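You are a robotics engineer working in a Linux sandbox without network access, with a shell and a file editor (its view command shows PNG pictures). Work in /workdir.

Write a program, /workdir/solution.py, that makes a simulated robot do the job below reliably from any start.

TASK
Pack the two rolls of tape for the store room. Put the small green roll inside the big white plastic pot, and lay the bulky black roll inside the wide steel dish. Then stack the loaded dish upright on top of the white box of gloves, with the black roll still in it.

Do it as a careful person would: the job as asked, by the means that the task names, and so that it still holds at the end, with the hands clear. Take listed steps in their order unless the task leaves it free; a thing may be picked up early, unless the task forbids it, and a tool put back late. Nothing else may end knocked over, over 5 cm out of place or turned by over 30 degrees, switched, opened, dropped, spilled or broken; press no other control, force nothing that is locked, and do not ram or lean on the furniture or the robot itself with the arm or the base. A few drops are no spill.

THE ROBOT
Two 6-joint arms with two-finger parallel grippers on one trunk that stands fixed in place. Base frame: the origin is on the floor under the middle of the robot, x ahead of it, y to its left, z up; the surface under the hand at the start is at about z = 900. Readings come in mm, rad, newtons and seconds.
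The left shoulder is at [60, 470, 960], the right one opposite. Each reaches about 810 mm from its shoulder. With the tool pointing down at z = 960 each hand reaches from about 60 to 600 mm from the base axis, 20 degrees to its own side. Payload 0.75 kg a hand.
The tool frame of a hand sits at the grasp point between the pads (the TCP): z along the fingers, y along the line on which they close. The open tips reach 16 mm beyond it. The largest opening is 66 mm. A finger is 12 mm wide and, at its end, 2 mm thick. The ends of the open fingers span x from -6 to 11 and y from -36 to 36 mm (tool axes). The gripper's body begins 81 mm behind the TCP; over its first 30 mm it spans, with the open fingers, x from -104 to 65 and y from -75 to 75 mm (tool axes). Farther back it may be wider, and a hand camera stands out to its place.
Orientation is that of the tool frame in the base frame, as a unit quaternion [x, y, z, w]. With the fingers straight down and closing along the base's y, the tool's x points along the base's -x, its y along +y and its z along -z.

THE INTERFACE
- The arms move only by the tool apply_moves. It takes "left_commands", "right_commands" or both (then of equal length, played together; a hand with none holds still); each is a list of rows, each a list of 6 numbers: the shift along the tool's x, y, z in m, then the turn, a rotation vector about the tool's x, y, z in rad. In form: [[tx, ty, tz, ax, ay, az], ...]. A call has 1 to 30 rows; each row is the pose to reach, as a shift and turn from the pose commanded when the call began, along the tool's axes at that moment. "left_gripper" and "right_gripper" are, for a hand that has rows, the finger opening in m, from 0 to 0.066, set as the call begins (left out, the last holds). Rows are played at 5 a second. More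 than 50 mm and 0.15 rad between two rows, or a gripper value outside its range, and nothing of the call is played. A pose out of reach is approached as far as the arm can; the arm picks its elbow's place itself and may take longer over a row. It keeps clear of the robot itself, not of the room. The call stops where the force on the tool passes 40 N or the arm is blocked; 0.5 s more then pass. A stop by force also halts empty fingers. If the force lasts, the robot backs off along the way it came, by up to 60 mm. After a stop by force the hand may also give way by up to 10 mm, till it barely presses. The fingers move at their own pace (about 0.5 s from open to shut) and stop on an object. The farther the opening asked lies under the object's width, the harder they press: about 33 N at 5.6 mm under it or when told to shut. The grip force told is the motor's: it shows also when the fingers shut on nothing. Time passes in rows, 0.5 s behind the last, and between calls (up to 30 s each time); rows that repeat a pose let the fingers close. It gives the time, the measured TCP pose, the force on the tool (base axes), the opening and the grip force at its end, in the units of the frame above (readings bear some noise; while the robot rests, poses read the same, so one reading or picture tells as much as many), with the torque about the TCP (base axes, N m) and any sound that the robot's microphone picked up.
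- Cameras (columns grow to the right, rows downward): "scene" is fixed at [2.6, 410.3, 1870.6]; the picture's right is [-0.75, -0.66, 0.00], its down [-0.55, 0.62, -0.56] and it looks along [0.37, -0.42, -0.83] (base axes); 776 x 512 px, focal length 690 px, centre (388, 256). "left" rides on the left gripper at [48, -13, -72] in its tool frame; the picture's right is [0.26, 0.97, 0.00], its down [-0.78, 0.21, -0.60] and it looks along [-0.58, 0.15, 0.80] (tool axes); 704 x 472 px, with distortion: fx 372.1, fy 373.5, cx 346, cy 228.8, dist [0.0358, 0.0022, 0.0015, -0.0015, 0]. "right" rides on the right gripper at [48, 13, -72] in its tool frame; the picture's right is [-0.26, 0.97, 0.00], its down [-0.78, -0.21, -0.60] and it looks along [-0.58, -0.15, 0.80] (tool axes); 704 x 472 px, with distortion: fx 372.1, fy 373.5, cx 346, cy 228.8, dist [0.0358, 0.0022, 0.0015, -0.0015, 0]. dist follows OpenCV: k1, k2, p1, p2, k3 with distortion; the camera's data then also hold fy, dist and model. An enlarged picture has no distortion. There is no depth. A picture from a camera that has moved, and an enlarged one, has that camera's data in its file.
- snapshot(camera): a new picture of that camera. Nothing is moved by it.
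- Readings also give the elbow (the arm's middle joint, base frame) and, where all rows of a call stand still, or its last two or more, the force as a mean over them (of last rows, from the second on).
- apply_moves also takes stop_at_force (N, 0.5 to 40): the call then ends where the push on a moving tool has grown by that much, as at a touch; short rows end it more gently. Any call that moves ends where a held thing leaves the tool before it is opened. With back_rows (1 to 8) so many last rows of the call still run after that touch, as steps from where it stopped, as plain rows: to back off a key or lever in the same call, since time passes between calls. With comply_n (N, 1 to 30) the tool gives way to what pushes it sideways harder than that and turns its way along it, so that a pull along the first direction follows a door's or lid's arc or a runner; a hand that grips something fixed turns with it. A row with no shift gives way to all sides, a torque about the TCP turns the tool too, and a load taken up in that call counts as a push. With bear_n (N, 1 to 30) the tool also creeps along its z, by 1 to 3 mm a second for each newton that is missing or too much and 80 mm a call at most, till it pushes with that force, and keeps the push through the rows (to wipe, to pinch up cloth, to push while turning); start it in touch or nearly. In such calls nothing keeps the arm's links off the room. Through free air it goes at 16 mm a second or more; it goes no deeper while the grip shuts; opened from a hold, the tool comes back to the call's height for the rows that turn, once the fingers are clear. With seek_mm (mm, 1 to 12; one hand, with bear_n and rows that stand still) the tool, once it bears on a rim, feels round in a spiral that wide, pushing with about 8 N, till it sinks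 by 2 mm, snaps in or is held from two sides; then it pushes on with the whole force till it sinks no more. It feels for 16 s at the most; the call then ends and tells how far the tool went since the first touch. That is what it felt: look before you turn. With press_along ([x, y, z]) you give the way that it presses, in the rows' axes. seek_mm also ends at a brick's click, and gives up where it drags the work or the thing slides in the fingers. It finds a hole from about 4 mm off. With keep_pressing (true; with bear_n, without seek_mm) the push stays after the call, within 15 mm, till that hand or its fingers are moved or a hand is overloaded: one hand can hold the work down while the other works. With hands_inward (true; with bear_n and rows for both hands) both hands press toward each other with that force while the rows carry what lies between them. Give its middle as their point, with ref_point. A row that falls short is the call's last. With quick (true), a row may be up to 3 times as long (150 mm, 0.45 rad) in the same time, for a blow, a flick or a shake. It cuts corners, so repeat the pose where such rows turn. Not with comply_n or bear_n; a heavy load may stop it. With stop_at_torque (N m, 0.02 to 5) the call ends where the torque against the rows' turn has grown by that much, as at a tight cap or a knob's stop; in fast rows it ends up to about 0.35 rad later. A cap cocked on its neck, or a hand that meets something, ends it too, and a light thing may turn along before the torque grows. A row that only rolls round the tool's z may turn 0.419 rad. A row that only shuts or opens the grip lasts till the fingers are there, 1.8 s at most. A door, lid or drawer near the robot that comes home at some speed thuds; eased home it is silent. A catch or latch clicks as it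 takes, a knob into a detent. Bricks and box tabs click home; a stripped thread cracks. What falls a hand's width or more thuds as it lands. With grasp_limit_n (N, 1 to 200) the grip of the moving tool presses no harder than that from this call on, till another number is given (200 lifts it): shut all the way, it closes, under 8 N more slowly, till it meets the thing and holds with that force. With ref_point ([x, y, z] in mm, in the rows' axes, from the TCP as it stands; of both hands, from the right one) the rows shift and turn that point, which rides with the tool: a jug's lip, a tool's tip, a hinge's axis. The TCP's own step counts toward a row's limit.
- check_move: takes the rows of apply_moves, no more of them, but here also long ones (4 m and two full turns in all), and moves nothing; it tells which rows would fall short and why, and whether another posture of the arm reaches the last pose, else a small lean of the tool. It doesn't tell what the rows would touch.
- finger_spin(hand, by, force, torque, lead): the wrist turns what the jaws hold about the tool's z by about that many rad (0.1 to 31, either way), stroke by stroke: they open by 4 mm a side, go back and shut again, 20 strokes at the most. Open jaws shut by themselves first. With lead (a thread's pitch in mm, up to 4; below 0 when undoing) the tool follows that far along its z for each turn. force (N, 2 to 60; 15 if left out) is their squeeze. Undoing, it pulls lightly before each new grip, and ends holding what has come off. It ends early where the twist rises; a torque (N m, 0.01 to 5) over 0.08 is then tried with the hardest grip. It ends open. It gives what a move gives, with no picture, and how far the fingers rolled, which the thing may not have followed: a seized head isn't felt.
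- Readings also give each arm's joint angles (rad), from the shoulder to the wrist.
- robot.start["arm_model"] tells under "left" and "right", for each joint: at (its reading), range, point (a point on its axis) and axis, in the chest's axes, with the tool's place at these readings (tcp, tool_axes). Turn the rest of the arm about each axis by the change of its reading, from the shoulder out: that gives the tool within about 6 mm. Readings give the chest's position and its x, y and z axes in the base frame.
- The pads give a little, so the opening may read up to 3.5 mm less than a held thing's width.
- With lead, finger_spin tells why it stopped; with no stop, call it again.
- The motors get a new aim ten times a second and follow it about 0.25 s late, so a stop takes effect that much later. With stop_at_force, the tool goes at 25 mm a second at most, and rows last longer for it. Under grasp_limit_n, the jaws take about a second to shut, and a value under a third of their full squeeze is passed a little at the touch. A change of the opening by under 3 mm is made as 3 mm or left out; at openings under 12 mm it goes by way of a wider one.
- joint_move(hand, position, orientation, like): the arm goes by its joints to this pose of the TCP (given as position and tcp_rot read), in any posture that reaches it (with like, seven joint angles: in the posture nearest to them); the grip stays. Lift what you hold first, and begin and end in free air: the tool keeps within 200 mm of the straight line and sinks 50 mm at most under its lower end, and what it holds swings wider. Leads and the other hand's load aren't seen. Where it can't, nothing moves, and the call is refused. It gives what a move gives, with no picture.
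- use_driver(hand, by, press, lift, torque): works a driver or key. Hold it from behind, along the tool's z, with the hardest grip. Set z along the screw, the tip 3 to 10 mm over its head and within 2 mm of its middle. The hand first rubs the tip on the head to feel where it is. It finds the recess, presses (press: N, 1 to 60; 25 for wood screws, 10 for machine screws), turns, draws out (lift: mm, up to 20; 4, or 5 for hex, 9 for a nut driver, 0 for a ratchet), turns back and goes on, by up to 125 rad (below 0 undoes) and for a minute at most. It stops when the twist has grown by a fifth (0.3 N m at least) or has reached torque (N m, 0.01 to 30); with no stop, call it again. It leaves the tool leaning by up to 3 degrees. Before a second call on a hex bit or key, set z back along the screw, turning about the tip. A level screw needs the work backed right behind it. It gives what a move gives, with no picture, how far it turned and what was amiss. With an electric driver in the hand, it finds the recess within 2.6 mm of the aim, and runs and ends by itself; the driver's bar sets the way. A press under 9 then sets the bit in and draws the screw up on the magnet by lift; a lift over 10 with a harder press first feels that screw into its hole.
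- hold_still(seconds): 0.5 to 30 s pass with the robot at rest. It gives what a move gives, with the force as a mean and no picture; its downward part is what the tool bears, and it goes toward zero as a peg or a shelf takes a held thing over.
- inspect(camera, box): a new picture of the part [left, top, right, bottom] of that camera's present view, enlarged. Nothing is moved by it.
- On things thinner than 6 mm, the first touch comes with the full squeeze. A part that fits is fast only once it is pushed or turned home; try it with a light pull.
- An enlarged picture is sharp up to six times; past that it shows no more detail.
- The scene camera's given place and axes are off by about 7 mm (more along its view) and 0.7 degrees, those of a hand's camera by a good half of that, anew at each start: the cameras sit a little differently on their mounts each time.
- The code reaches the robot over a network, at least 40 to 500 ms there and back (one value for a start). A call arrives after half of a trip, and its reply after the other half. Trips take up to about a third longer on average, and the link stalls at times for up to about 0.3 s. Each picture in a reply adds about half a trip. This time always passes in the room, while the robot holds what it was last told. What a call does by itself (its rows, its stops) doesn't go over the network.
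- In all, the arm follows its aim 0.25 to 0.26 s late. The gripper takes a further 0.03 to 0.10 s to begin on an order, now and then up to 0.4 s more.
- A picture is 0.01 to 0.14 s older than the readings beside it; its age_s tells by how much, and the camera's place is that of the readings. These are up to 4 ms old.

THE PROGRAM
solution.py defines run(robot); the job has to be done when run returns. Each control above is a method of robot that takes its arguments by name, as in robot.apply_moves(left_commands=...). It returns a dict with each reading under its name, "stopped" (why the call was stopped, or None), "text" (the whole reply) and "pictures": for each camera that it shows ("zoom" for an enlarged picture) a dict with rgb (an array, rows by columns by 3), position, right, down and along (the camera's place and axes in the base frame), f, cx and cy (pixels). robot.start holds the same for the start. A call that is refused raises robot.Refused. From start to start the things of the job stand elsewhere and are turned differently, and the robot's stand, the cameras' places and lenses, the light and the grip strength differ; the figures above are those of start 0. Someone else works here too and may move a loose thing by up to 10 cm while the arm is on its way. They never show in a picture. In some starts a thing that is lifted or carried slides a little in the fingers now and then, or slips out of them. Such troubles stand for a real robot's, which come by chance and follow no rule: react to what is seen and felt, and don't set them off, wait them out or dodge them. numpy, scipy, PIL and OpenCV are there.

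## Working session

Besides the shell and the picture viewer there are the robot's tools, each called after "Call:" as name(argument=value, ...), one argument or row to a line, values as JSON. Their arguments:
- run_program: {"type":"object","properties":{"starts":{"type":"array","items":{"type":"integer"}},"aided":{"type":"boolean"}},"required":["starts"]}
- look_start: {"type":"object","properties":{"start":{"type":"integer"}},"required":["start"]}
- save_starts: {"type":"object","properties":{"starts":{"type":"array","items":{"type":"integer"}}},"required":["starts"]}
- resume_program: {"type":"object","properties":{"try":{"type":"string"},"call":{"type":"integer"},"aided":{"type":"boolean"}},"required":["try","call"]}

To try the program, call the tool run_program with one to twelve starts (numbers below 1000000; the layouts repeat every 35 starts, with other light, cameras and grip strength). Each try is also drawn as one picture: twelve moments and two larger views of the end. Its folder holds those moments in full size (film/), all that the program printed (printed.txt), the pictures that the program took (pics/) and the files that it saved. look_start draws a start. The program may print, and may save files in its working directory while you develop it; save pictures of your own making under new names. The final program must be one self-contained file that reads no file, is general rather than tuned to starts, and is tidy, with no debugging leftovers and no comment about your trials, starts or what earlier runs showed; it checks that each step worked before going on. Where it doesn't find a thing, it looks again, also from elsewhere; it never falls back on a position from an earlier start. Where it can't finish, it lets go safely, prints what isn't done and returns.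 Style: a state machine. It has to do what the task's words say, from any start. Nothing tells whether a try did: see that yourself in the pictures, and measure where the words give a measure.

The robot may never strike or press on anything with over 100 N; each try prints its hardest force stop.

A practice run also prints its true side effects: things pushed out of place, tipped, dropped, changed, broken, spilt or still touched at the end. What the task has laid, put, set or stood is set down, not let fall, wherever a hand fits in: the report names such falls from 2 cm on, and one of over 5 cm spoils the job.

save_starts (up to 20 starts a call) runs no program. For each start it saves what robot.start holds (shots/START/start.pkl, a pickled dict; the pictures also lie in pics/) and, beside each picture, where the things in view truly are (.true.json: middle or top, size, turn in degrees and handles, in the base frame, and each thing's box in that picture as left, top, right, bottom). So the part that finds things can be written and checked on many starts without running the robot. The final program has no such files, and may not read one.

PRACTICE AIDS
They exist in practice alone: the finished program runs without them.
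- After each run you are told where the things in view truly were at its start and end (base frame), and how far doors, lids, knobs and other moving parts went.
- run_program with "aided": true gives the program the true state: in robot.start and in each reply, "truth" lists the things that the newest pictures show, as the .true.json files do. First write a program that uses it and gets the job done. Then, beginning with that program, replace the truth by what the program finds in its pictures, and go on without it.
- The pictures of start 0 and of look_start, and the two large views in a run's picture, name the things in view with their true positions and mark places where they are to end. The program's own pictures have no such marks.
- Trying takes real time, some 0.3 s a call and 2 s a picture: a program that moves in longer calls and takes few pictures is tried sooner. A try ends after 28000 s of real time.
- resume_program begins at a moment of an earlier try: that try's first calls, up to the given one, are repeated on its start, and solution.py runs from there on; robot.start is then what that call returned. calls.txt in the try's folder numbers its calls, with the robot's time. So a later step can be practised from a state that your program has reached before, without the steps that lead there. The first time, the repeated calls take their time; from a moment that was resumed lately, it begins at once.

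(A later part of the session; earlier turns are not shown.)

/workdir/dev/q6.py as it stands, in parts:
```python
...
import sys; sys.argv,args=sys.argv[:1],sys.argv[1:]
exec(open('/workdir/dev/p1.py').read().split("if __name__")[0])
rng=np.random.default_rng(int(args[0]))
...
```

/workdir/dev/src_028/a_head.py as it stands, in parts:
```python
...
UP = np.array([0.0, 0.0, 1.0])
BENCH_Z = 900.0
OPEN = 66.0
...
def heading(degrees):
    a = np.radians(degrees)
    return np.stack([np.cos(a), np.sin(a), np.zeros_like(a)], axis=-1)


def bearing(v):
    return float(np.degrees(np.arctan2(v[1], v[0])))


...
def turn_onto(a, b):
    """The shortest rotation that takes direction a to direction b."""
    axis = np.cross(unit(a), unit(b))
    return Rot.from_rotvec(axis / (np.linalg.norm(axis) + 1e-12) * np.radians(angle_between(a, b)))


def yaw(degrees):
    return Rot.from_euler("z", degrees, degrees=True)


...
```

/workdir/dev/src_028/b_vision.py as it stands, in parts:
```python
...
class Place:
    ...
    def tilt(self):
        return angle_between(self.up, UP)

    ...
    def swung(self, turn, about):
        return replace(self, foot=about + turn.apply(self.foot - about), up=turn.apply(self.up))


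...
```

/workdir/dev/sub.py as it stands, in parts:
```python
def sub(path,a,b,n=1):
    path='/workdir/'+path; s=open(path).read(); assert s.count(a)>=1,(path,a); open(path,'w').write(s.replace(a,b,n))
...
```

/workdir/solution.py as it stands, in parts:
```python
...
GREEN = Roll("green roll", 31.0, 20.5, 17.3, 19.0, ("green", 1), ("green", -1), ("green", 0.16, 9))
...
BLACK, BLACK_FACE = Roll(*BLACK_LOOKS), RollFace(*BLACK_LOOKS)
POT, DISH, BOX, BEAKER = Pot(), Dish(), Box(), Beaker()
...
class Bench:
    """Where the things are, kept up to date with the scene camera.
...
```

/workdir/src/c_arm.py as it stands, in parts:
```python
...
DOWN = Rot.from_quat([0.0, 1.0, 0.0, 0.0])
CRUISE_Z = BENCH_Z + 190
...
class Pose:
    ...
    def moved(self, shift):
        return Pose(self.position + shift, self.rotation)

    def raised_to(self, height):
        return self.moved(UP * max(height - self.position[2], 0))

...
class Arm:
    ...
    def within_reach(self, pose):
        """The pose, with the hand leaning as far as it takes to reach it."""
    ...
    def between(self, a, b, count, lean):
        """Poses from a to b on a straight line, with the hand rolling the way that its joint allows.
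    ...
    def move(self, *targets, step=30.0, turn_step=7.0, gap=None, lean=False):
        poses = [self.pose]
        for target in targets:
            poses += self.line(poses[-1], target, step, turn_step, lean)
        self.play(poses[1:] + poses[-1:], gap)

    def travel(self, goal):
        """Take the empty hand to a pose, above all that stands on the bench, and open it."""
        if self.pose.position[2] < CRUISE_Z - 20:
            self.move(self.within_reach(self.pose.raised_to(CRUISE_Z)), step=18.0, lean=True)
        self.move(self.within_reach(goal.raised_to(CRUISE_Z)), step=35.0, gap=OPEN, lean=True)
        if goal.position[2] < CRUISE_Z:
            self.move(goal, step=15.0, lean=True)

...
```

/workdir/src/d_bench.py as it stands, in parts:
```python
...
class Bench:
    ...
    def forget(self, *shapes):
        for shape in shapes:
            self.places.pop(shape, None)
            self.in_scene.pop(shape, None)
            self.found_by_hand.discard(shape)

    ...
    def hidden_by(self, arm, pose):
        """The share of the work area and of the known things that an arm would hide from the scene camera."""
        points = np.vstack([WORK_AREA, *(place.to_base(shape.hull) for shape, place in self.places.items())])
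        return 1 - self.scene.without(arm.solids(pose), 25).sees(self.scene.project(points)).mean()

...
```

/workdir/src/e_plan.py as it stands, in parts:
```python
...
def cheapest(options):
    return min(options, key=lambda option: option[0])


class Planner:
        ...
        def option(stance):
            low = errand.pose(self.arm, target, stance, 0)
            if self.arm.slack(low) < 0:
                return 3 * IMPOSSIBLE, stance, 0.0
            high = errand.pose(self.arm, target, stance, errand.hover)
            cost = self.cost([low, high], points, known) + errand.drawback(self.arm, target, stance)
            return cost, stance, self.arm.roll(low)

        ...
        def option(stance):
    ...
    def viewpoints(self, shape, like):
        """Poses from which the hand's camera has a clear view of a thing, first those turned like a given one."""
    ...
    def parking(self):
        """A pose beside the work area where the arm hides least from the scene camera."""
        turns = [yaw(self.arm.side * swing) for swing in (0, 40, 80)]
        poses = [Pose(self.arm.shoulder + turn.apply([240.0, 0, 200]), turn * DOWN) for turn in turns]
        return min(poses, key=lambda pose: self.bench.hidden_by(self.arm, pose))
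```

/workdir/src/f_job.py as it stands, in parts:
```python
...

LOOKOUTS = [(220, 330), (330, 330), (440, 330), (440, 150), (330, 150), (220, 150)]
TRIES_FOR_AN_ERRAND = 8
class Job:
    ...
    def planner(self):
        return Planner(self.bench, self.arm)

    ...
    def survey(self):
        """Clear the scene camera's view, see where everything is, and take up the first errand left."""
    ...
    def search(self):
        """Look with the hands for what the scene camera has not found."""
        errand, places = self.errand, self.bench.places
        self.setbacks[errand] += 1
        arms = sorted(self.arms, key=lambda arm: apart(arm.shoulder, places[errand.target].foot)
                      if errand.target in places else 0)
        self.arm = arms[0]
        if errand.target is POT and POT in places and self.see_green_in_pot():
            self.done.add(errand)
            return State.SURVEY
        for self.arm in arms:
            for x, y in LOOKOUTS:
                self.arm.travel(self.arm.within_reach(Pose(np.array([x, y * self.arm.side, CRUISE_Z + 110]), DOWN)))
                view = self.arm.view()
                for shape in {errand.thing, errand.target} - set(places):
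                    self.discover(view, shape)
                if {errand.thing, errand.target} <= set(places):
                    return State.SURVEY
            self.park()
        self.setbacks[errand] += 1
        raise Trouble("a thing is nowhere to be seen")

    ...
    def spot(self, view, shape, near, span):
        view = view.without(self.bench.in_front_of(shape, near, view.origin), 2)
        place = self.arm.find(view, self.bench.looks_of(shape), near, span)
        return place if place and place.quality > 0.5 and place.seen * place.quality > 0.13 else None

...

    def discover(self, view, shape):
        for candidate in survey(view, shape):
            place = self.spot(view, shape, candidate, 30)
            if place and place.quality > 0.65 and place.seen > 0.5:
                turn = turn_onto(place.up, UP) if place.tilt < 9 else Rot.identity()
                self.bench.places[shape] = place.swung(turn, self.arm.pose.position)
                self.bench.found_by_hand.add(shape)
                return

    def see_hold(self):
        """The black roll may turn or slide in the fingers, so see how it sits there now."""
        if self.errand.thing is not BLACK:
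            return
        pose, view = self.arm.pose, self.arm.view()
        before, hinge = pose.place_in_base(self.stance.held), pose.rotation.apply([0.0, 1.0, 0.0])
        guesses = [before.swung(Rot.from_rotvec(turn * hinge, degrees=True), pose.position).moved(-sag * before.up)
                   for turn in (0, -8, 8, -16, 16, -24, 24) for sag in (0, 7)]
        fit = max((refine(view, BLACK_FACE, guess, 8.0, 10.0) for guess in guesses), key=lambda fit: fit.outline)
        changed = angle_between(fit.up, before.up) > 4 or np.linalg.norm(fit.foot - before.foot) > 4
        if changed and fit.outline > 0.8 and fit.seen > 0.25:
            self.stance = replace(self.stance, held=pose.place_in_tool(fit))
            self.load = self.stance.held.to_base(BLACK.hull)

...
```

```bash
cd /workdir && cat dev/sub.py && python - <<'EOF'
import sys
sys.path.insert(0,'/workdir/dev')
from sub import *
sub(A,'''        """Take the empty hand to a pose, above all that stands on the bench, and open it."""
        if self.pose.position[2] < CRUISE_Z - 20:
            self.move(self.within_reach(self.pose.raised_to(CRUISE_Z)), step=18.0, lean=True)
        self.move(self.within_reach(goal.raised_to(CRUISE_Z)), step=35.0, gap=OPEN, lean=True)
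''','''        """Take the empty hand to a pose, above all that stands on the bench and round the shoulder, and open it."""
        if self.pose.position[2] < CRUISE_Z - 20:
            self.move(self.within_reach(self.pose.raised_to(CRUISE_Z)), step=18.0, lean=True)
        waypoints = [self.within_reach(goal.raised_to(CRUISE_Z))]
        swings = [bearing(pose.position - self.shoulder) for pose in (self.pose, goal)]
        if np.ptp(swings) > 80:
            middle = self.between(self.pose, waypoints[0], 2, lean=True)[0]
            wide = self.shoulder + 280 * heading(np.mean(swings))
            waypoints.insert(0, middle.moved((wide - middle.position) * (1, 1, 0)))
        self.move(*waypoints, step=35.0, gap=OPEN, lean=True)
''')
sub(P,'''        turns = [yaw(self.arm.side * swing) for swing in (0, 40, 80)]
        poses = [Pose(self.arm.shoulder + turn.apply([240.0, 0, 200]), turn * DOWN) for turn in turns]
        return min(poses, key=lambda pose: self.bench.hidden_by(self.arm, pose))
''','''        def option(swing):
            turn = yaw(self.arm.side * swing)
            pose = Pose(self.arm.shoulder + turn.apply([240.0, 0, 200]), turn * DOWN)
            return self.bench.hidden_by(self.arm, pose) + swing / 2000, pose

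        return cheapest(option(swing) for swing in (0, 40, 80, 110))[1]
''')
sub(J,'''LOOKOUTS = [(220, 330), (330, 330), (440, 330), (440, 150), (330, 150), (220, 150)]''',
'''LOOKOUTS = [(220, 330), (220, 150), (330, 150), (330, 330), (440, 330), (440, 150)]''')
sub(J,'''                view = self.arm.view()
                for shape in {errand.thing, errand.target} - set(places):
                    self.discover(view, shape)
                if {errand.thing, errand.target} <= set(places):
''','''                self.discover([shape for shape in (errand.thing, errand.target) if shape not in places])
                if {errand.thing, errand.target} <= set(places):
''')
sub(J,'''    def discover(self, view, shape):
        for candidate in survey(view, shape):
            place = self.spot(view, shape, candidate, 30)
            if place and place.quality > 0.65 and place.seen > 0.5:
                turn = turn_onto(place.up, UP) if place.tilt < 9 else Rot.identity()
                self.bench.places[shape] = place.swung(turn, self.arm.pose.position)
                self.bench.found_by_hand.add(shape)
                return
''','''    def best_on_bench(self, view, shape, candidates):
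        """The best clear fit of a thing that stands on the bench near one of some candidates, or None."""
        fits = filter(None, (self.spot(view, shape, candidate, 30) for candidate in candidates))
        fits = [fit.swung(turn_onto(fit.up, UP), self.arm.pose.position) for fit in fits if fit.tilt < 9]
        return max((fit for fit in fits if fit.quality > 0.68 and abs(fit.foot[2] - BENCH_Z) < 22),
                   key=lambda fit: fit.quality, default=None)

    def discover(self, shapes):
        """Look for things in the hand's present view, and make sure of each find from close above it."""
        view, places = self.arm.view(), self.bench.places
        hints = {shape: self.best_on_bench(view, shape, survey(view, shape)) for shape in shapes}
        for shape in filter(hints.get, shapes):
            places[shape] = hints[shape]
            for pose in self.planner.viewpoints(shape, DOWN)[:1]:
                self.arm.travel(pose)
                fit = self.best_on_bench(self.arm.view(), shape, [hints[shape]])
                if fit and fit.seen > 0.4:
                    places[shape] = fit
                    self.bench.found_by_hand.add(shape)
            if shape not in self.bench.found_by_hand:
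                self.bench.forget(shape)
''')
sub(J,"if changed and fit.outline > 0.8 and fit.seen > 0.25:","if changed and fit.outline > 0.85:")
EOF
python - <<'EOF'
import glob,re,numpy as np
D={}
for f in glob.glob('/workdir/runs/02[3-8]_*/trace.txt'):
    st=None;first=False
    for l in open(f):
        if l.startswith('['):
            st=l.split()[2];first=True
        m=re.search(r'hand (.*?) \[(.*?)\] tilt(\S+) q(\S+) o(\S+) s(\S+)',l)
        if m and st in('PREVIEW','PICK') and first:
            first=False
            D.setdefault(m[1],[]).append([float(m[2].split()[2]),float(m[3]),float(m[4]),float(m[6])])
for k,v in D.items():
    v=np.array(v); print(k,len(v)); print(np.percentile(v,[0,5,25,50,95,100],axis=0).round(2).T)
EOF
```

```text
def sub(path,a,b,n=1):
    path='/workdir/'+path; s=open(path).read(); assert s.count(a)>=1,(path,a); open(path,'w').write(s.replace(a,b,n))
H,V,A,B,P,J,T='src/a_head.py','src/b_vision.py','src/c_arm.py','src/d_bench.py','src/e_plan.py','src/f_job.py','dev/trace.py'
green roll 110
[[8.8620e+02 8.9254e+02 8.9710e+02 8.9830e+02 9.0170e+02 9.0500e+02]
 [0.0000e+00 1.0000e-01 3.0000e-01 8.0000e-01 3.4500e+00 4.4000e+00]
 [8.8000e-01 9.1000e-01 9.6000e-01 9.7000e-01 1.0000e+00 1.0000e+00]
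 [1.0000e+00 1.0000e+00 1.0000e+00 1.0000e+00 1.0000e+00 1.0000e+00]]
pot 12
[[8.9690e+02 8.9696e+02 8.9918e+02 8.9995e+02 9.0200e+02 9.0200e+02]
 [2.0000e-01 2.6000e-01 8.0000e-01 1.0000e+00 4.4900e+00 4.6000e+00]
 [6.7000e-01 6.8000e-01 7.4000e-01 7.6000e-01 8.3000e-01 8.4000e-01]
 [8.8000e-01 9.0000e-01 9.3000e-01 9.6000e-01 1.0000e+00 1.0000e+00]]
dish 51
[[8.954e+02 8.964e+02 8.981e+02 9.001e+02 9.053e+02 9.073e+02]
 [1.000e-01 2.500e-01 8.000e-01 1.500e+00 4.400e+00 5.000e+00]
 [7.100e-01 7.800e-01 8.700e-01 9.200e-01 9.800e-01 9.900e-01]
 [8.000e-01 8.600e-01 9.200e-01 9.500e-01 1.000e+00 1.000e+00]]
black roll 73
[[8.9710e+02 8.9800e+02 8.9920e+02 9.0050e+02 9.1728e+02 9.1930e+02]
 [0.0000e+00 4.0000e-01 9.0000e-01 1.3000e+00 3.2800e+00 4.3000e+00]
 [8.5000e-01 9.2000e-01 9.4000e-01 9.6000e-01 1.0000e+00 1.0000e+00]
 [9.2000e-01 9.5000e-01 1.0000e+00 1.0000e+00 1.0000e+00 1.0000e+00]]
box of gloves 22
[[8.9110e+02 8.9321e+02 8.9528e+02 8.9725e+02 9.0270e+02 9.0390e+02]
 [3.0000e-01 4.1000e-01 1.2000e+00 1.6500e+00 2.9900e+00 4.5000e+00]
 [6.9000e-01 8.5000e-01 8.9000e-01 9.2000e-01 9.6000e-01 9.7000e-01]
 [7.6000e-01 7.7000e-01 8.0000e-01 8.2000e-01 8.9000e-01 9.0000e-01]]
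```

```bash
cd /workdir && python - <<'EOF'
import sys
sys.path.insert(0,'/workdir/dev')
from sub import *
sub(J,'''        """The best clear fit of a thing that stands on the bench near one of some candidates, or None."""
        fits = filter(None, (self.spot(view, shape, candidate, 30) for candidate in candidates))
        fits = [fit.swung(turn_onto(fit.up, UP), self.arm.pose.position) for fit in fits if fit.tilt < 9]
        return max((fit for fit in fits if fit.quality > 0.68 and abs(fit.foot[2] - BENCH_Z) < 22),
                   key=lambda fit: fit.quality, default=None)
''','''        """The best clear fit of a thing near one of some candidates, upright on the bench and in reach, or None."""
        fits = filter(None, (self.spot(view, shape, candidate, 30) for candidate in candidates))
        fits = [fit.swung(turn_onto(fit.up, UP), self.arm.pose.position) for fit in fits if fit.tilt < 9]
        return max((fit for fit in fits if fit.quality > 0.63 and fit.foot[0] < 700 and abs(fit.foot[2] - BENCH_Z) < 22),
                   key=lambda fit: fit.quality, default=None)
''')
sub(J,"if fit and fit.seen > 0.4:\n                    places[shape] = fit","if fit and fit.seen > 0.6:\n                    places[shape] = fit")
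EOF
cat > dev/inj_blind.py <<'EOF'

_os=Bench._search
_BL={'n':None}
def _blind(self,robot,shape,known):
    if _BL['n'] is None:
        _BL['n']=int(abs(self.link.robot.start['pictures']['scene']['position'][0]*10))%3
        print('BLIND',_BL['n'])
    hidden=[(POT,GREEN,DISH),(POT,BOX,BLACK),(GREEN,DISH,BOX)][_BL['n']]
    if shape in hidden and known is None and shape not in self.first_seen: return None
    return _os(self,robot,shape,known)
Bench._search=_blind
EOF
awk 'length>120 {print FILENAME": "FNR}' src/*.py; cat dev/build.sh; dev/build.sh; cat dev/inj_blind.py >> solution.py; python -c "import ast;ast.parse(open('solution.py').read())"
```

```text
src/f_job.py: 360
#!/bin/bash
cd /workdir; cat src/[a-f]_*.py > solution.py; [ "$1" = clean ] || cat dev/trace.py >> solution.py; python -c "import ast;ast.parse(open('solution.py').read())"; wc -l solution.py
2049 solution.py
```

```bash
cd /workdir && python - <<'EOF'
import sys
sys.path.insert(0,'/workdir/dev')
from sub import *
sub(J,'''        return max((fit for fit in fits if fit.quality > 0.63 and fit.foot[0] < 700 and abs(fit.foot[2] - BENCH_Z) < 22),
                   key=lambda fit: fit.quality, default=None)
''','''        fits = [fit for fit in fits if fit.quality > 0.63 and fit.foot[0] < 700 and abs(fit.foot[2] - BENCH_Z) < 22]
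        return max(fits, key=lambda fit: fit.quality, default=None)
''')
EOF
awk 'length>120 {print FILENAME": "FNR}' src/*.py; dev/build.sh; cat dev/inj_blind.py >> solution.py
```

```text
2049 solution.py
```

Call:
run_program(
  starts=[4230,63,58,4208,34,12],
  aided=true,
)

```text
start 4230: the program ran to its end; ended at 374 s after 232 calls; force stops 0; side effects: none; picture: runs/030_start4230/film.png
truly, at the start (base frame, mm): insulating tape middle [388.0, 360.0, 909.0], turned 19.0 degrees; waste water pot middle [348.0, 199.0, 965.0], turned -126.0 degrees; duct tape middle [384.0, -182.0, 924.0], turned 131.0 degrees; parts dish top [390.0, 20.0, 914.0], turned -90.0 degrees; steel parts dish middle [390.0, 20.0, 921.0], turned -90.0 degrees; box of nitrile gloves middle [540.0, 120.0, 933.0], turned -90.0 degrees; coarse filter middle [565.0, -405.0, 950.0], turned -99.0 degrees; absolute filter middle [545.0, -310.0, 950.0], turned -86.0 degrees; clogged filter middle [570.0, -220.0, 950.0], turned -77.0 degrees
truly, at the end (base frame, mm): insulating tape middle [339.0, 187.0, 913.0], turned -1.0 degrees; waste water pot middle [348.0, 199.0, 965.0], turned -126.0 degrees; duct tape middle [541.0, 119.0, 1004.0], turned 108.0 degrees; parts dish top [540.0, 121.0, 980.0], turned -129.0 degrees; steel parts dish middle [540.0, 121.0, 987.0], turned -129.0 degrees; box of nitrile gloves middle [541.0, 119.0, 933.0], turned -90.0 degrees; coarse filter middle [565.0, -405.0, 950.0], turned -99.0 degrees; absolute filter middle [545.0, -310.0, 950.0], turned -86.0 degrees; clogged filter middle [570.0, -220.0, 950.0], turned -77.0 degrees
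truly, parts that move: generator switch turns from -12 (shut) to 12 (open) degrees: -12 at the start, -12 to -12 on the way, -12 at the end; cleaner spray trigger turns from 0 (shut) to 20 (open) degrees: -0 at the start, -0 to -0 on the way, -0 at the end; generator head turns from 0 (shut) to 100 (open) degrees: -0 at the start, -0 to -0 on the way, -0 at the end; lab balance tare button slides from 0 (shut) to 2 (open) mm: -0 at the start, -0 to -0 on the way, -0 at the end; top drawer slides from 0 (shut) to 475 (open) mm: 0 at the start, 0 to 0 on the way, 0 at the end; fan switch turns from -12 (shut) to 12 (open) degrees: -12 at the start, -12 to -12 on the way, -12 at the end; fan speed dial turns from -120 (shut) to 120 (open) degrees: -120 at the start, -120 to -120 on the way, -120 at the end; second drawer slides from 0 (shut) to 475 (open) mm: 0 at the start, 0 to 0 on the way, 0 at the end
BLIND 1
All done.

start 63: the program ran to its end; ended at 455 s after 279 calls; force stops 0; side effects: none; picture: runs/030_start63/film.png
truly, at the start (base frame, mm): insulating tape middle [597.0, 234.0, 909.0], turned 52.0 degrees; waste water pot middle [345.0, 147.0, 965.0], turned 38.0 degrees; duct tape middle [426.0, -303.0, 924.0], turned 52.0 degrees; parts dish top [399.0, -70.0, 914.0], turned 59.0 degrees; steel parts dish middle [399.0, -70.0, 921.0], turned 59.0 degrees; box of nitrile gloves middle [590.0, 20.0, 933.0], turned -90.0 degrees; absolute filter middle [595.0, -410.0, 950.0], turned -86.0 degrees; coarse filter middle [615.0, -505.0, 950.0], turned -99.0 degrees; weighing dish middle [580.0, 565.0, 912.0], turned -90.0 degrees; beaker middle [600.0, 350.0, 947.0], turned -90.0 degrees; salt pot middle [620.0, 460.0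, 930.0], turned -90.0 degrees; clogged filter middle [620.0, -320.0, 950.0], turned -77.0 degrees; spare jar middle [480.0, 800.0, 939.0], turned -90.0 degrees
truly, at the end (base frame, mm): waste water pot middle [345.0, 147.0, 965.0], turned 38.0 degrees; duct tape middle [579.0, 31.0, 1004.0], turned -55.0 degrees; steel parts dish middle [576.0, 31.0, 987.0], turned 56.0 degrees; box of nitrile gloves middle [589.0, 21.0, 933.0], turned -90.0 degrees; weighing dish middle [580.0, 565.0, 912.0], turned -90.0 degrees; beaker middle [600.0, 350.0, 947.0], turned -90.0 degrees; salt pot middle [620.0, 460.0, 930.0], turned -90.0 degrees; spare jar middle [480.0, 800.0, 939.0], turned -90.0 degrees
truly, parts that move: generator switch turns from -12 (shut) to 12 (open) degrees: -12 at the start, -12 to -12 on the way, -12 at the end; cleaner spray trigger turns from 0 (shut) to 20 (open) degrees: -0 at the start, -0 to -0 on the way, -0 at the end; generator head turns from 0 (shut) to 100 (open) degrees: -0 at the start, -0 to -0 on the way, -0 at the end; lab balance tare button slides from 0 (shut) to 2 (open) mm: -0 at the start, -0 to -0 on the way, -0 at the end; top drawer slides from 0 (shut) to 475 (open) mm: 0 at the start, 0 to 0 on the way, 0 at the end; fan speed dial turns from -120 (shut) to 120 (open) degrees: -120 at the start, -120 to -120 on the way, -120 at the end; fan switch turns from -12 (shut) to 12 (open) degrees: -12 at the start, -12 to -12 on the way, -12 at the end; second drawer slides from 0 (shut) to 475 (open) mm: 0 at the start, 0 to 0 on the way, 0 at the end
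BLIND 0
While laying the black roll inside the dish: the dish is not seen under the hand.
All done.

start 58: the program ran to its end; ended at 381 s after 236 calls; force stops 0; side effects: none; picture: runs/030_start58/film.png
truly, at the start (base frame, mm): insulating tape middle [549.0, 147.0, 909.0], turned 35.0 degrees; waste water pot middle [353.0, 157.0, 965.0], turned -55.0 degrees; duct tape middle [332.0, -366.0, 924.0], turned 169.0 degrees; parts dish top [362.0, -165.0, 914.0], turned 42.0 degrees; steel parts dish middle [362.0, -165.0, 921.0], turned 42.0 degrees; box of nitrile gloves middle [540.0, -30.0, 933.0], turned -90.0 degrees; absolute filter middle [545.0, -460.0, 950.0], turned -86.0 degrees; weighing dish middle [530.0, 515.0, 912.0], turned -90.0 degrees; coarse filter middle [565.0, -555.0, 950.0], turned -99.0 degrees; clogged filter middle [570.0, -370.0, 950.0], turned -77.0 degrees; salt pot middle [570.0, 410.0, 930.0], turned -90.0 degrees; beaker middle [550.0, 300.0, 947.0], turned -90.0 degrees; spare jar middle [430.0, 750.0, 939.0], turned -90.0 degrees; memory card middle [530.0, -280.0, 902.0], turned -78.0 degrees; stirring spoon middle [590.0, 660.0, 907.0], turned -83.0 degrees
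truly, at the end (base frame, mm): waste water pot middle [353.0, 157.0, 965.0], turned -55.0 degrees; duct tape middle [536.0, -35.0, 1004.0], turned -177.0 degrees; parts dish top [535.0, -37.0, 980.0], turned 39.0 degrees; steel parts dish middle [535.0, -37.0, 987.0], turned 39.0 degrees; box of nitrile gloves middle [538.0, -32.0, 933.0], turned -90.0 degrees; absolute filter middle [545.0, -460.0, 950.0], turned -86.0 degrees; coarse filter middle [565.0, -555.0, 950.0], turned -99.0 degrees; clogged filter middle [570.0, -370.0, 950.0], turned -77.0 degrees; memory card middle [530.0, -280.0, 902.0], turned -78.0 degrees
truly, parts that move: generator switch turns from -12 (shut) to 12 (open) degrees: -12 at the start, -12 to -12 on the way, -12 at the end; generator head turns from 0 (shut) to 100 (open) degrees: -0 at the start, -0 to -0 on the way, -0 at the end; top drawer slides from 0 (shut) to 475 (open) mm: 0 at the start, 0 to 0 on the way, 0 at the end; fan switch turns from -12 (shut) to 12 (open) degrees: -12 at the start, -12 to -12 on the way, -12 at the end; fan speed dial turns from -120 (shut) to 120 (open) degrees: -120 at the start, -120 to -120 on the way, -120 at the end; second drawer slides from 0 (shut) to 475 (open) mm: 0 at the start, 0 to 0 on the way, 0 at the end; lab oven heat dial turns from 0 (shut) to 270 (open) degrees: 0 at the start, 0 to 0 on the way, 0 at the end
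BLIND 0
While laying the black roll inside the dish: the black roll is no longer under the hand.
All done.

start 4208: the program ran to its end; ended at 915 s after 442 calls; force stops 1, the hardest at 40 N; side effects: none; picture: runs/030_start4208/film.png
truly, at the start (base frame, mm): insulating tape middle [613.0, 255.0, 909.0], turned 115.0 degrees; waste water pot middle [391.0, 271.0, 965.0], turned 44.0 degrees; duct tape middle [377.0, -301.0, 924.0], turned -14.0 degrees; parts dish top [416.0, 56.0, 914.0], turned 176.0 degrees; steel parts dish middle [416.0, 56.0, 921.0], turned 176.0 degrees; box of nitrile gloves middle [640.0, 70.0, 933.0], turned -90.0 degrees; absolute filter middle [645.0, -360.0, 950.0], turned -86.0 degrees; coarse filter middle [665.0, -455.0, 950.0], turned -99.0 degrees
truly, at the end (base frame, mm): waste water pot middle [392.0, 270.0, 965.0], turned 43.0 degrees; duct tape middle [633.0, 74.0, 1004.0], turned -62.0 degrees; steel parts dish middle [630.0, 71.0, 987.0], turned 132.0 degrees; box of nitrile gloves middle [642.0, 60.0, 933.0], turned -90.0 degrees; beaker middle [650.0, 400.0, 947.0], turned -90.0 degrees; weighing dish middle [630.0, 615.0, 912.0], turned -90.0 degrees; salt pot middle [670.0, 510.0, 930.0], turned -90.0 degrees
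truly, parts that move: generator switch turns from -12 (shut) to 12 (open) degrees: -12 at the start, -12 to -12 on the way, -12 at the end; cleaner spray trigger turns from 0 (shut) to 20 (open) degrees: -0 at the start, -0 to -0 on the way, -0 at the end; generator head turns from 0 (shut) to 100 (open) degrees: -0 at the start, -0 to -0 on the way, -0 at the end; fan switch turns from -12 (shut) to 12 (open) degrees: -12 at the start, -12 to -12 on the way, -12 at the end; top drawer slides from 0 (shut) to 475 (open) mm: 0 at the start, 0 to 0 on the way, 0 at the end; fan speed dial turns from -120 (shut) to 120 (open) degrees: -120 at the start, -120 to -120 on the way, -120 at the end; second drawer slides from 0 (shut) to 475 (open) mm: 0 at the start, 0 to 0 on the way, 0 at the end
BLIND 1
While putting the green roll inside the pot: the green roll is no longer under the hand.
While stacking the loaded dish on the box of gloves: the left arm was stopped: stopped in row 4 (left hand): the held thing left the tool; the commanded pose is now the measured one.
While stacking the loaded dish on the box of gloves: the left arm was stopped: stopped in row 5 (left hand): the force on the tool passed its limit at 40 N (the readings are from after the stop); the commanded pose is now the measured one.
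While stacking the loaded dish on the box of gloves: a finger has met the top of the dish.
While stacking the loaded dish on the box of gloves: the dish is no longer under the hand.
While stacking the loaded dish on the box of gloves: the dish is no longer under the hand.
While stacking the loaded dish on the box of gloves: the dish is no longer under the hand.
All done.

start 34: the program ran to its end; ended at 402 s after 209 calls; force stops 0; side effects: none; picture: runs/030_start34/film.png
truly, at the start (base frame, mm): insulating tape middle [439.0, 377.0, 909.0], turned -119.0 degrees; waste water pot middle [390.0, 186.0, 965.0], turned 95.0 degrees; duct tape middle [331.0, -153.0, 924.0], turned 72.0 degrees; parts dish top [390.0, 20.0, 914.0], turned -90.0 degrees; steel parts dish middle [390.0, 20.0, 921.0], turned -90.0 degrees; box of nitrile gloves middle [540.0, 120.0, 933.0], turned -90.0 degrees; beaker middle [550.0, 450.0, 947.0], turned -90.0 degrees; coarse filter middle [565.0, -405.0, 950.0], turned -99.0 degrees; absolute filter middle [545.0, -310.0, 950.0], turned -86.0 degrees; salt pot middle [570.0, 560.0, 930.0], turned -90.0 degrees; weighing dish middle [530.0, 665.0, 912.0], turned -90.0 degrees; clogged filter middle [570.0, -220.0, 950.0], turned -77.0 degrees; flask of salt water middle [690.0, 440.0, 972.0], turned -90.0 degrees
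truly, at the end (base frame, mm): insulating tape middle [402.0, 175.0, 913.0], turned -155.0 degrees; waste water pot middle [390.0, 187.0, 965.0], turned 95.0 degrees; duct tape middle [535.0, 122.0, 1004.0], turned 40.0 degrees; parts dish top [533.0, 125.0, 980.0], turned -138.0 degrees; steel parts dish middle [533.0, 125.0, 987.0], turned -138.0 degrees; box of nitrile gloves middle [540.0, 120.0, 933.0], turned -90.0 degrees; beaker middle [550.0, 450.0, 947.0], turned -90.0 degrees; salt pot middle [570.0, 560.0, 930.0], turned -90.0 degrees; weighing dish middle [530.0, 665.0, 912.0], turned -90.0 degrees; flask of salt water middle [690.0, 440.0, 972.0], turned -90.0 degrees
truly, parts that move: cleaner spray trigger turns from 0 (shut) to 20 (open) degrees: -0 at the start, -0 to -0 on the way, -0 at the end; generator switch turns from -12 (shut) to 12 (open) degrees: -12 at the start, -12 to -12 on the way, -12 at the end; generator head turns from 0 (shut) to 100 (open) degrees: -0 at the start, -0 to -0 on the way, -0 at the end; lab balance tare button slides from 0 (shut) to 2 (open) mm: -0 at the start, -0 to -0 on the way, -0 at the end; top drawer slides from 0 (shut) to 475 (open) mm: 0 at the start, 0 to 0 on the way, 0 at the end; fan switch turns from -12 (shut) to 12 (open) degrees: -12 at the start, -12 to -12 on the way, -12 at the end; fan speed dial turns from -120 (shut) to 120 (open) degrees: -120 at the start, -120 to -120 on the way, -120 at the end; second drawer slides from 0 (shut) to 475 (open) mm: 0 at the start, 0 to 0 on the way, 0 at the end
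BLIND 1
All done.

start 12: the program ran to its end; ended at 485 s after 263 calls; force stops 0; side effects: none; picture: runs/030_start12/film.png
truly, at the start (base frame, mm): insulating tape middle [532.0, 198.0, 909.0], turned 94.0 degrees; waste water pot middle [354.0, 190.0, 965.0], turned -149.0 degrees; duct tape middle [402.0, -264.0, 924.0], turned -85.0 degrees; parts dish top [405.0, -67.0, 914.0], turned -166.0 degrees; steel parts dish middle [405.0, -67.0, 921.0], turned -166.0 degrees; box of nitrile gloves middle [590.0, 20.0, 933.0], turned -90.0 degrees; absolute filter middle [595.0, -410.0, 950.0], turned -86.0 degrees; coarse filter middle [615.0, -505.0, 950.0], turned -99.0 degrees; weighing dish middle [580.0, 565.0, 912.0], turned -90.0 degrees; beaker middle [600.0, 350.0, 947.0], turned -90.0 degrees; salt pot middle [620.0, 460.0, 930.0], turned -90.0 degrees; clogged filter middle [620.0, -320.0, 950.0], turned -77.0 degrees; spare jar middle [480.0, 800.0, 939.0], turned -90.0 degrees
truly, at the end (base frame, mm): insulating tape middle [379.0, 92.0, 913.0], turned 62.0 degrees; waste water pot middle [362.0, 94.0, 965.0], turned -147.0 degrees; duct tape middle [572.0, 11.0, 1004.0], turned -106.0 degrees; parts dish top [569.0, 9.0, 980.0], turned 156.0 degrees; steel parts dish middle [569.0, 9.0, 987.0], turned 156.0 degrees; box of nitrile gloves middle [586.0, 18.0, 933.0], turned -90.0 degrees; absolute filter middle [595.0, -410.0, 950.0], turned -86.0 degrees; coarse filter middle [615.0, -505.0, 950.0], turned -99.0 degrees; weighing dish middle [580.0, 565.0, 912.0], turned -90.0 degrees; beaker middle [600.0, 350.0, 947.0], turned -90.0 degrees; salt pot middle [620.0, 460.0, 930.0], turned -90.0 degrees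; clogged filter middle [620.0, -320.0, 950.0], turned -77.0 degrees
truly, parts that move: generator switch turns from -12 (shut) to 12 (open) degrees: -12 at the start, -12 to -12 on the way, -12 at the end; generator head turns from 0 (shut) to 100 (open) degrees: -0 at the start, -0 to -0 on the way, -0 at the end; top drawer slides from 0 (shut) to 475 (open) mm: 0 at the start, 0 to 0 on the way, 0 at the end; fan speed dial turns from -120 (shut) to 120 (open) degrees: -120 at the start, -120 to -120 on the way, -120 at the end; second drawer slides from 0 (shut) to 475 (open) mm: 0 at the start, 0 to 0 on the way, 0 at the end; fan switch turns from -12 (shut) to 12 (open) degrees: -12 at the start, -12 to -12 on the way, -12 at the end
BLIND 2
While stacking the loaded dish on the box of gloves: the right arm was stopped: stopped in row 6 (right hand): the held thing left the tool; the commanded pose is now the measured one.
All done.
```

```bash
cd /workdir && grep -n "PICK dish" runs/030_start4208/trace.txt | head -2; awk '/PREVIEW dish/{f=1} f' runs/030_start4208/trace.txt | grep -v zoom | cut -c1-230 | head -130
```

```text
121:[180] t420 PICK dish left 
148:[216] t487 PICK dish left 
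[177] t412 PREVIEW dish left 
   [179] hand box of gloves [650.6  57.8 897.8] tilt1.3 q0.69 o0.69 s0.88 near [640.5  65.5 895.5]  TRUE [641.0, 59.0] z900.0 t0
   shift [20.   0.2  0. ]
[180] t420 PICK dish left 
   plan 81 Stance(azimuth=30, side=1, pitch=-36)
   [182] hand black roll [424.9  56.2 912. ] tilt1.0 q1.00 o1.00 s1.00 near [420.4  49.5 915.3]  TRUE [417.0, 52.0] z914.0 t0
   [182] confirm dish [426.1  59.7 898.2] tilt0.8 q0.95 o0.95 s0.46 aim [425.1  56.1 898. ] 8  TRUE [417.0, 56.0] z900.0 t0
   [185] search pot none
   plan 77 Stance(azimuth=30, side=1, pitch=-36)
   [188] hand black roll [410.9  63.9 910.2] tilt0.1 q0.97 o0.97 s0.27 near [422.4  57.6 910.5]  TRUE [417.0, 52.0] z914.0 t0
   [188] confirm dish [409.7  63.9 896.1] tilt0.1 q0.50 o0.50 s0.12 aim [412.   67.5 896.2] 4  TRUE [417.0, 56.0] z900.0 t0
   [193] last black roll [411.6  60.5 908.9] tilt0.1 q0.68 o0.68 s0.51 d [ 0.6 -3.5 -1.3]
   feel False 957:10.3/4 949:-0.1/4 937:7.9/6 931:8.0/6 xy [ 2.3 -0.5]
   gap 2.6 grip 33 [472.  101.1 930.2]
   hold gap 2.6 [476.5 103.8 958.3]  TRUE [422.0, 59.0] z924.0 t5  TRUE [641.0, 59.0] z900.0 t0
[202] t461 CARRY dish left Stance(azimuth=30, side=1, pitch=-36)
   glance [-43.3 -25.    0. ]
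   STOP stopped in row 4 (left hand): the held thing left the tool; the commanded pose is now the measured one
While stacking the loaded dish on the box of gloves: the left arm was stopped: stopped in row 4 (left hand): the held thing left the tool; the commanded pose is now the measured one.
[205] t465 RECOVER dish left 
   gap 15.2 grip 0 [ 479.7  101.3 1016.6]
[208] t472 SURVEY dish left 
   scene black roll [443.   74.8 900. ] tilt0.0 q0.82 o0.82 s1.00  TRUE [431.0, 63.0] z914.0 t0
   scene dish [436.1  63.2 900. ] tilt0.0 q0.93 o0.93 s0.39  TRUE [432.0, 65.0] z900.0 t0
   glass [[655. 396.  37. 995.]] [650.0, 400.0, 947.0]
[213] t477 PREVIEW dish left 
   [215] hand box of gloves [643.5  60.8 891.6] tilt1.1 q0.70 o0.70 s0.88 near [646.1  58.4 893.9]  TRUE [641.0, 59.0] z900.0 t0
   shift [20.  -0.1  0. ]
[216] t487 PICK dish left 
   plan 91 Stance(azimuth=30, side=1, pitch=-36)
   [218] hand black roll [438.2  67.2 912.3] tilt0.9 q1.00 o1.00 s1.00 near [434.9  60.3 914. ]  TRUE [431.0, 63.0] z914.0 t0
   [218] confirm dish [440.   68.9 898.6] tilt0.7 q0.85 o0.85 s0.45 aim [438.4  67.  898.3] 8  TRUE [432.0, 65.0] z900.0 t0
   plan 81 Stance(azimuth=30, side=1, pitch=-36)
   [222] hand black roll [425.2  74.7 910.5] tilt0.5 q0.94 o0.94 s0.24 near [436.6  69.1 910.9]  TRUE [431.0, 63.0] z914.0 t0
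   [222] confirm dish [424.6  72.2 896.4] tilt0.4 q0.57 o0.57 s0.14 aim [426.8  76.6 896.5] 4  TRUE [432.0, 65.0] z900.0 t0
   [228] last black roll [426.4  69.6 908.3] tilt0.4 q0.66 o0.66 s0.50 d [ 1.2 -5.1 -2.2]
   feel False 957:4.4/6 948:6.6/5 937:10.6/5 930:0.1/6 xy [-0.3 -0.8]
   gap 2.2 grip 33 [487.6 109.4 929.5]
   hold gap 2.2 [491.7 112.9 960.6]  TRUE [437.0, 70.0] z927.0 t5  TRUE [641.0, 59.0] z900.0 t0
[236] t526 CARRY dish left Stance(azimuth=30, side=1, pitch=-36)
   glance [-65.  -37.5  30. ]
   hold gap 2.6 [ 557.3  108.2 1091.4]  TRUE [577.0, 36.0] z1046.0 t5  TRUE [641.0, 59.0] z900.0 t0
[241] t534 AIM dish left 
   [242] confirm box of gloves [643.7  61.3 896.7] tilt0.2 q0.82 o0.82 s0.29 aim [646.   58.1 894.2] 28  TRUE [641.0, 59.0] z900.0 t0
   STOP stopped in row 5 (left hand): the force on the tool passed its limit at 40 N (the readings are from after the stop); the commanded pose is now the measured one
While stacking the loaded dish on the box of gloves: the left arm was stopped: stopped in row 5 (left hand): the force on the tool passed its limit at 40 N (the readings are from after the stop); the commanded pose is now the meas
[243] t538 RECOVER dish left 
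[244] t540 PUT_BACK dish left 
   hold gap 3.0 [517.4 138.8 977.5]  TRUE [461.0, 94.0] z934.0 t1  TRUE [641.0, 59.0] z900.0 t0
   feel True 961:5.3/2(926,t0) 957:0.6/-1(916,t0) 953:-1.1/1(911,t1) 949:0.8/1(907,t1) 945:-0.2/2(903,t1) 941:0.9/2(901,t1) 937:2.7/2(902,t3) 933:6.1/8(903,t4) 933:6.1/8(903,t4) xy [2.  0.2]
   gap 15.2 grip 0 [515.6 137.6 932.5]
[266] t566 SURVEY dish left 
   scene black roll [471.7 104.1 900. ] tilt0.0 q0.81 o0.81 s1.00  TRUE [460.0, 93.0] z914.0 t0
   scene dish [465.9  91.2 900. ] tilt0.0 q0.97 o0.97 s0.36  TRUE [462.0, 94.0] z900.0 t0
   glass [[654.9 395.7  37.  995. ]] [650.0, 400.0, 947.0]
[272] t572 PREVIEW dish left 
   [274] hand box of gloves [643.   60.6 891.4] tilt1.2 q0.73 o0.73 s0.90 near [646.   58.1 894.2]  TRUE [641.0, 59.0] z900.0 t0
   shift [19.5 -1.   0. ]
[275] t583 PICK dish left 
   plan 98 Stance(azimuth=30, side=1, pitch=-46)
   [277] hand black roll [465.9  95.4 912.4] tilt1.1 q0.99 o0.99 s1.00 near [462.8  88.6 914. ]  TRUE [460.0, 93.0] z914.0 t0
   [277] confirm dish [469.   96.3 898.6] tilt1.0 q0.96 o0.96 s0.42 aim [466.   95.1 898.4] 8  TRUE [462.0, 94.0] z900.0 t0
   plan 106 Stance(azimuth=255, side=-1, pitch=-46)
   [281] hand black roll [475.4  97.4 920.1] tilt2.3 q0.91 o0.97 s0.65 near [464.5  98.2 910.8]  TRUE [460.0, 93.0] z914.0 t0
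   [281] confirm dish [477.7  96.2 906.1] tilt2.3 q0.50 o0.50 s0.15 aim [479.   98.5 906.1] 4  TRUE [462.0, 94.0] z900.0 t0
   [287] last black roll [476.   97.2 919.3] tilt0.0 q0.81 o0.91 s0.68 d [ 3.2 -0.4  0. ]
   feel True 966:10.1/7 958:12.5/10 958:10.5/11 xy [ 0.  -2.8]
While stacking the loaded dish on the box of gloves: a finger has met the top of the dish.
[290] t615 RECOVER dish left 
   gap 19.6 grip 0 [458.8  22.2 965.7]
[293] t622 SURVEY dish left 
   scene black roll [465.8  96.4 914. ] tilt0.0 q0.93 o0.93 s1.00  TRUE [462.0, 99.0] z914.0 t0
   glass [[654.4 394.8  37.  995. ]] [650.0, 400.0, 947.0]
[296] t628 PREVIEW dish left 
   [298] hand box of gloves [636.   60.8 885.9] tilt2.2 q0.77 o0.77 s0.73 near [645.5  57.1 894.4]  TRUE [641.0, 59.0] z900.0 t0
   shift [17.8 -0.7  0. ]
[299] t636 PICK dish left 
   plan 92 Stance(azimuth=30, side=1, pitch=-46)
   [301] hand black roll [467.1 103.  911.1] tilt0.6 q0.99 o0.99 s1.00 near [461.1  91.4 919.1]  TRUE [462.0, 99.0] z914.0 t0
   [301] confirm dish [467.   97.8 897.4] tilt0.7 q0.91 o0.91 s0.39 aim [467.  102.8 897.1] 8  TRUE [462.0, 95.0] z900.0 t0
   plan 109 Stance(azimuth=30, side=1, pitch=-46)
   [305] hand black roll [469.5 112.7 915.1] tilt5.3 q0.03 o0.50 s0.25 near [467.4 104.6 910.7]  TRUE [462.0, 99.0] z914.0 t0
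While stacking the loaded dish on the box of gloves: the dish is no longer under the hand.
[305] t654 RECOVER dish left 
   gap 65.9 grip 0 [549.3 143.  986.8]
[308] t662 SURVEY dish left 
   glass [[652.7 395.1  37.  995. ]] [650.0, 400.0, 947.0]
[311] t668 PREVIEW dish left 
   [313] hand box of gloves [647.3  62.  893.9] tilt4.3 q0.75 o0.75 s0.87 near [643.9  57.5 892. ]  TRUE [641.0, 59.0] z900.0 t0
   shift [ 9.2 -7.2  0. ]
[314] t676 PICK dish left 
   plan 101 Stance(azimuth=135, side=1, pitch=-36)
   [316] hand black roll [460.8  91.9 905.4] tilt3.8 q1.00 o1.00 s1.00 near [452.5  84.9 919.1]  TRUE [462.0, 99.0] z914.0 t0
   [316] confirm dish [459.6  86.1 891.4] tilt4.0 q0.93 o0.93 s0.60 aim [460.2  91.2 891.4] 8  TRUE [462.0, 95.0] z900.0 t0
   plan 103 Stance(azimuth=45, side=1, pitch=-36)
   [320] hand black roll [454.6 103.7 908.9] tilt0.5 q0.65 o0.65 s0.14 near [469.2 100.9 908.5]  TRUE [462.0, 99.0] z914.0 t0
While stacking the loaded dish on the box of gloves: the dish is no longer under the hand.
[320] t695 RECOVER dish left 
   gap 65.9 grip 0 [538.  155.9 984.3]
[323] t704 SURVEY dish left 
   glass [[644.1 388.6  37.  995. ]] [650.0, 400.0, 947.0]
[326] t709 PREVIEW dish left 
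   [328] hand box of gloves [639.7  52.4 885. ] tilt0.6 q0.81 o0.81 s0.87 near [635.3  51.  887.1]  TRUE [641.0, 59.0] z900.0 t0
   shift [15.3 -7.4  0. ]
[329] t718 PICK dish left 
   plan 128 Stance(azimuth=225, side=-1, pitch=-36)
   [331] hand black roll [466.2 103.1 911. ] tilt0.7 q0.99 o0.99 s1.00 near [458.6  84.7 919.1]  TRUE [462.0, 99.0] z914.0 t0
   [331] confirm dish [466.2  97.9 897.2] tilt0.7 q0.93 o0.93 s0.46 aim [466.1 103.  897. ] 8  TRUE [462.0, 95.0] z900.0 t0
   plan 142 Stance(azimuth=225, side=-1, pitch=-36)
[332] t727 PICK pot left 
   plan 0 Stance(azimuth=90, side=1, pitch=0)
   [334] hand pot [390.7 273.8 895.9] tilt1.8 q0.75 o0.75 s1.00 near [393.  267.3 898.6]  TRUE [390.0, 270.0] z900.0 t0
   plan 0 Stance(azimuth=105, side=1, pitch=0)
   [338] hand pot [391.  276.1 897.6] tilt0.2 q0.76 o0.96 s0.35 near [398.3 277.7 898. ]  TRUE [390.0, 270.0] z900.0 t0
   [342] last pot [392.3 276.3 897.1] tilt0.2 q0.52 o0.71 s0.23 d [ 1.3  0.2 -0.5]
   feel False 1047:1.4/5 1038:3.1/5 1027:5.5/6 1020:1.2/5 xy [-0.2 -0.2]
   gap 2.2 grip 33 [ 378.   334.8 1019.9]
   hold gap 2.2 [ 376.1  335.4 1051.6]  TRUE [387.0, 273.0] z929.0 t1  TRUE [387.0, 273.0] z929.0 t1
[349] t759 PUT_BACK pot left 
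   hold gap 2.2 [ 377.   335.8 1064.4]  TRUE [388.0, 273.0] z942.0 t1  TRUE [388.0, 273.0] z942.0 t1
   feel True 1050:3.0/4 1046:-0.6/5 1042:-0.8/4 1038:2.3/5 1034:0.7/6 1030:-0.1/1 1026:1.4/6 1022:1.6/5 1018:2.2/17 xy [ 1.2 -0.9]
   gap 16.3 grip 0 [ 378.5  335.1 1016.6]
[362] t778 SURVEY pot left 
   scene pot [392.8 261.9 900. ] tilt0.0 q0.76 o0.76 s1.00  TRUE [392.0, 270.0] z900.0 t0
   glass [[650.3 388.4  37.  995. ]] [650.0, 400.0, 947.0]
[366] t782 PREVIEW dish left 
   [368] hand box of gloves [654.7  62.2 895.2] tilt1.8 q0.67 o0.67 s0.99 near [641.4  50.8 887.1]  TRUE [641.0, 59.0] z900.0 t0
   shift [22.   2.3  0. ]
[369] t792 PICK dish left 
   plan 87 Stance(azimuth=30, side=1, pitch=-46)
```

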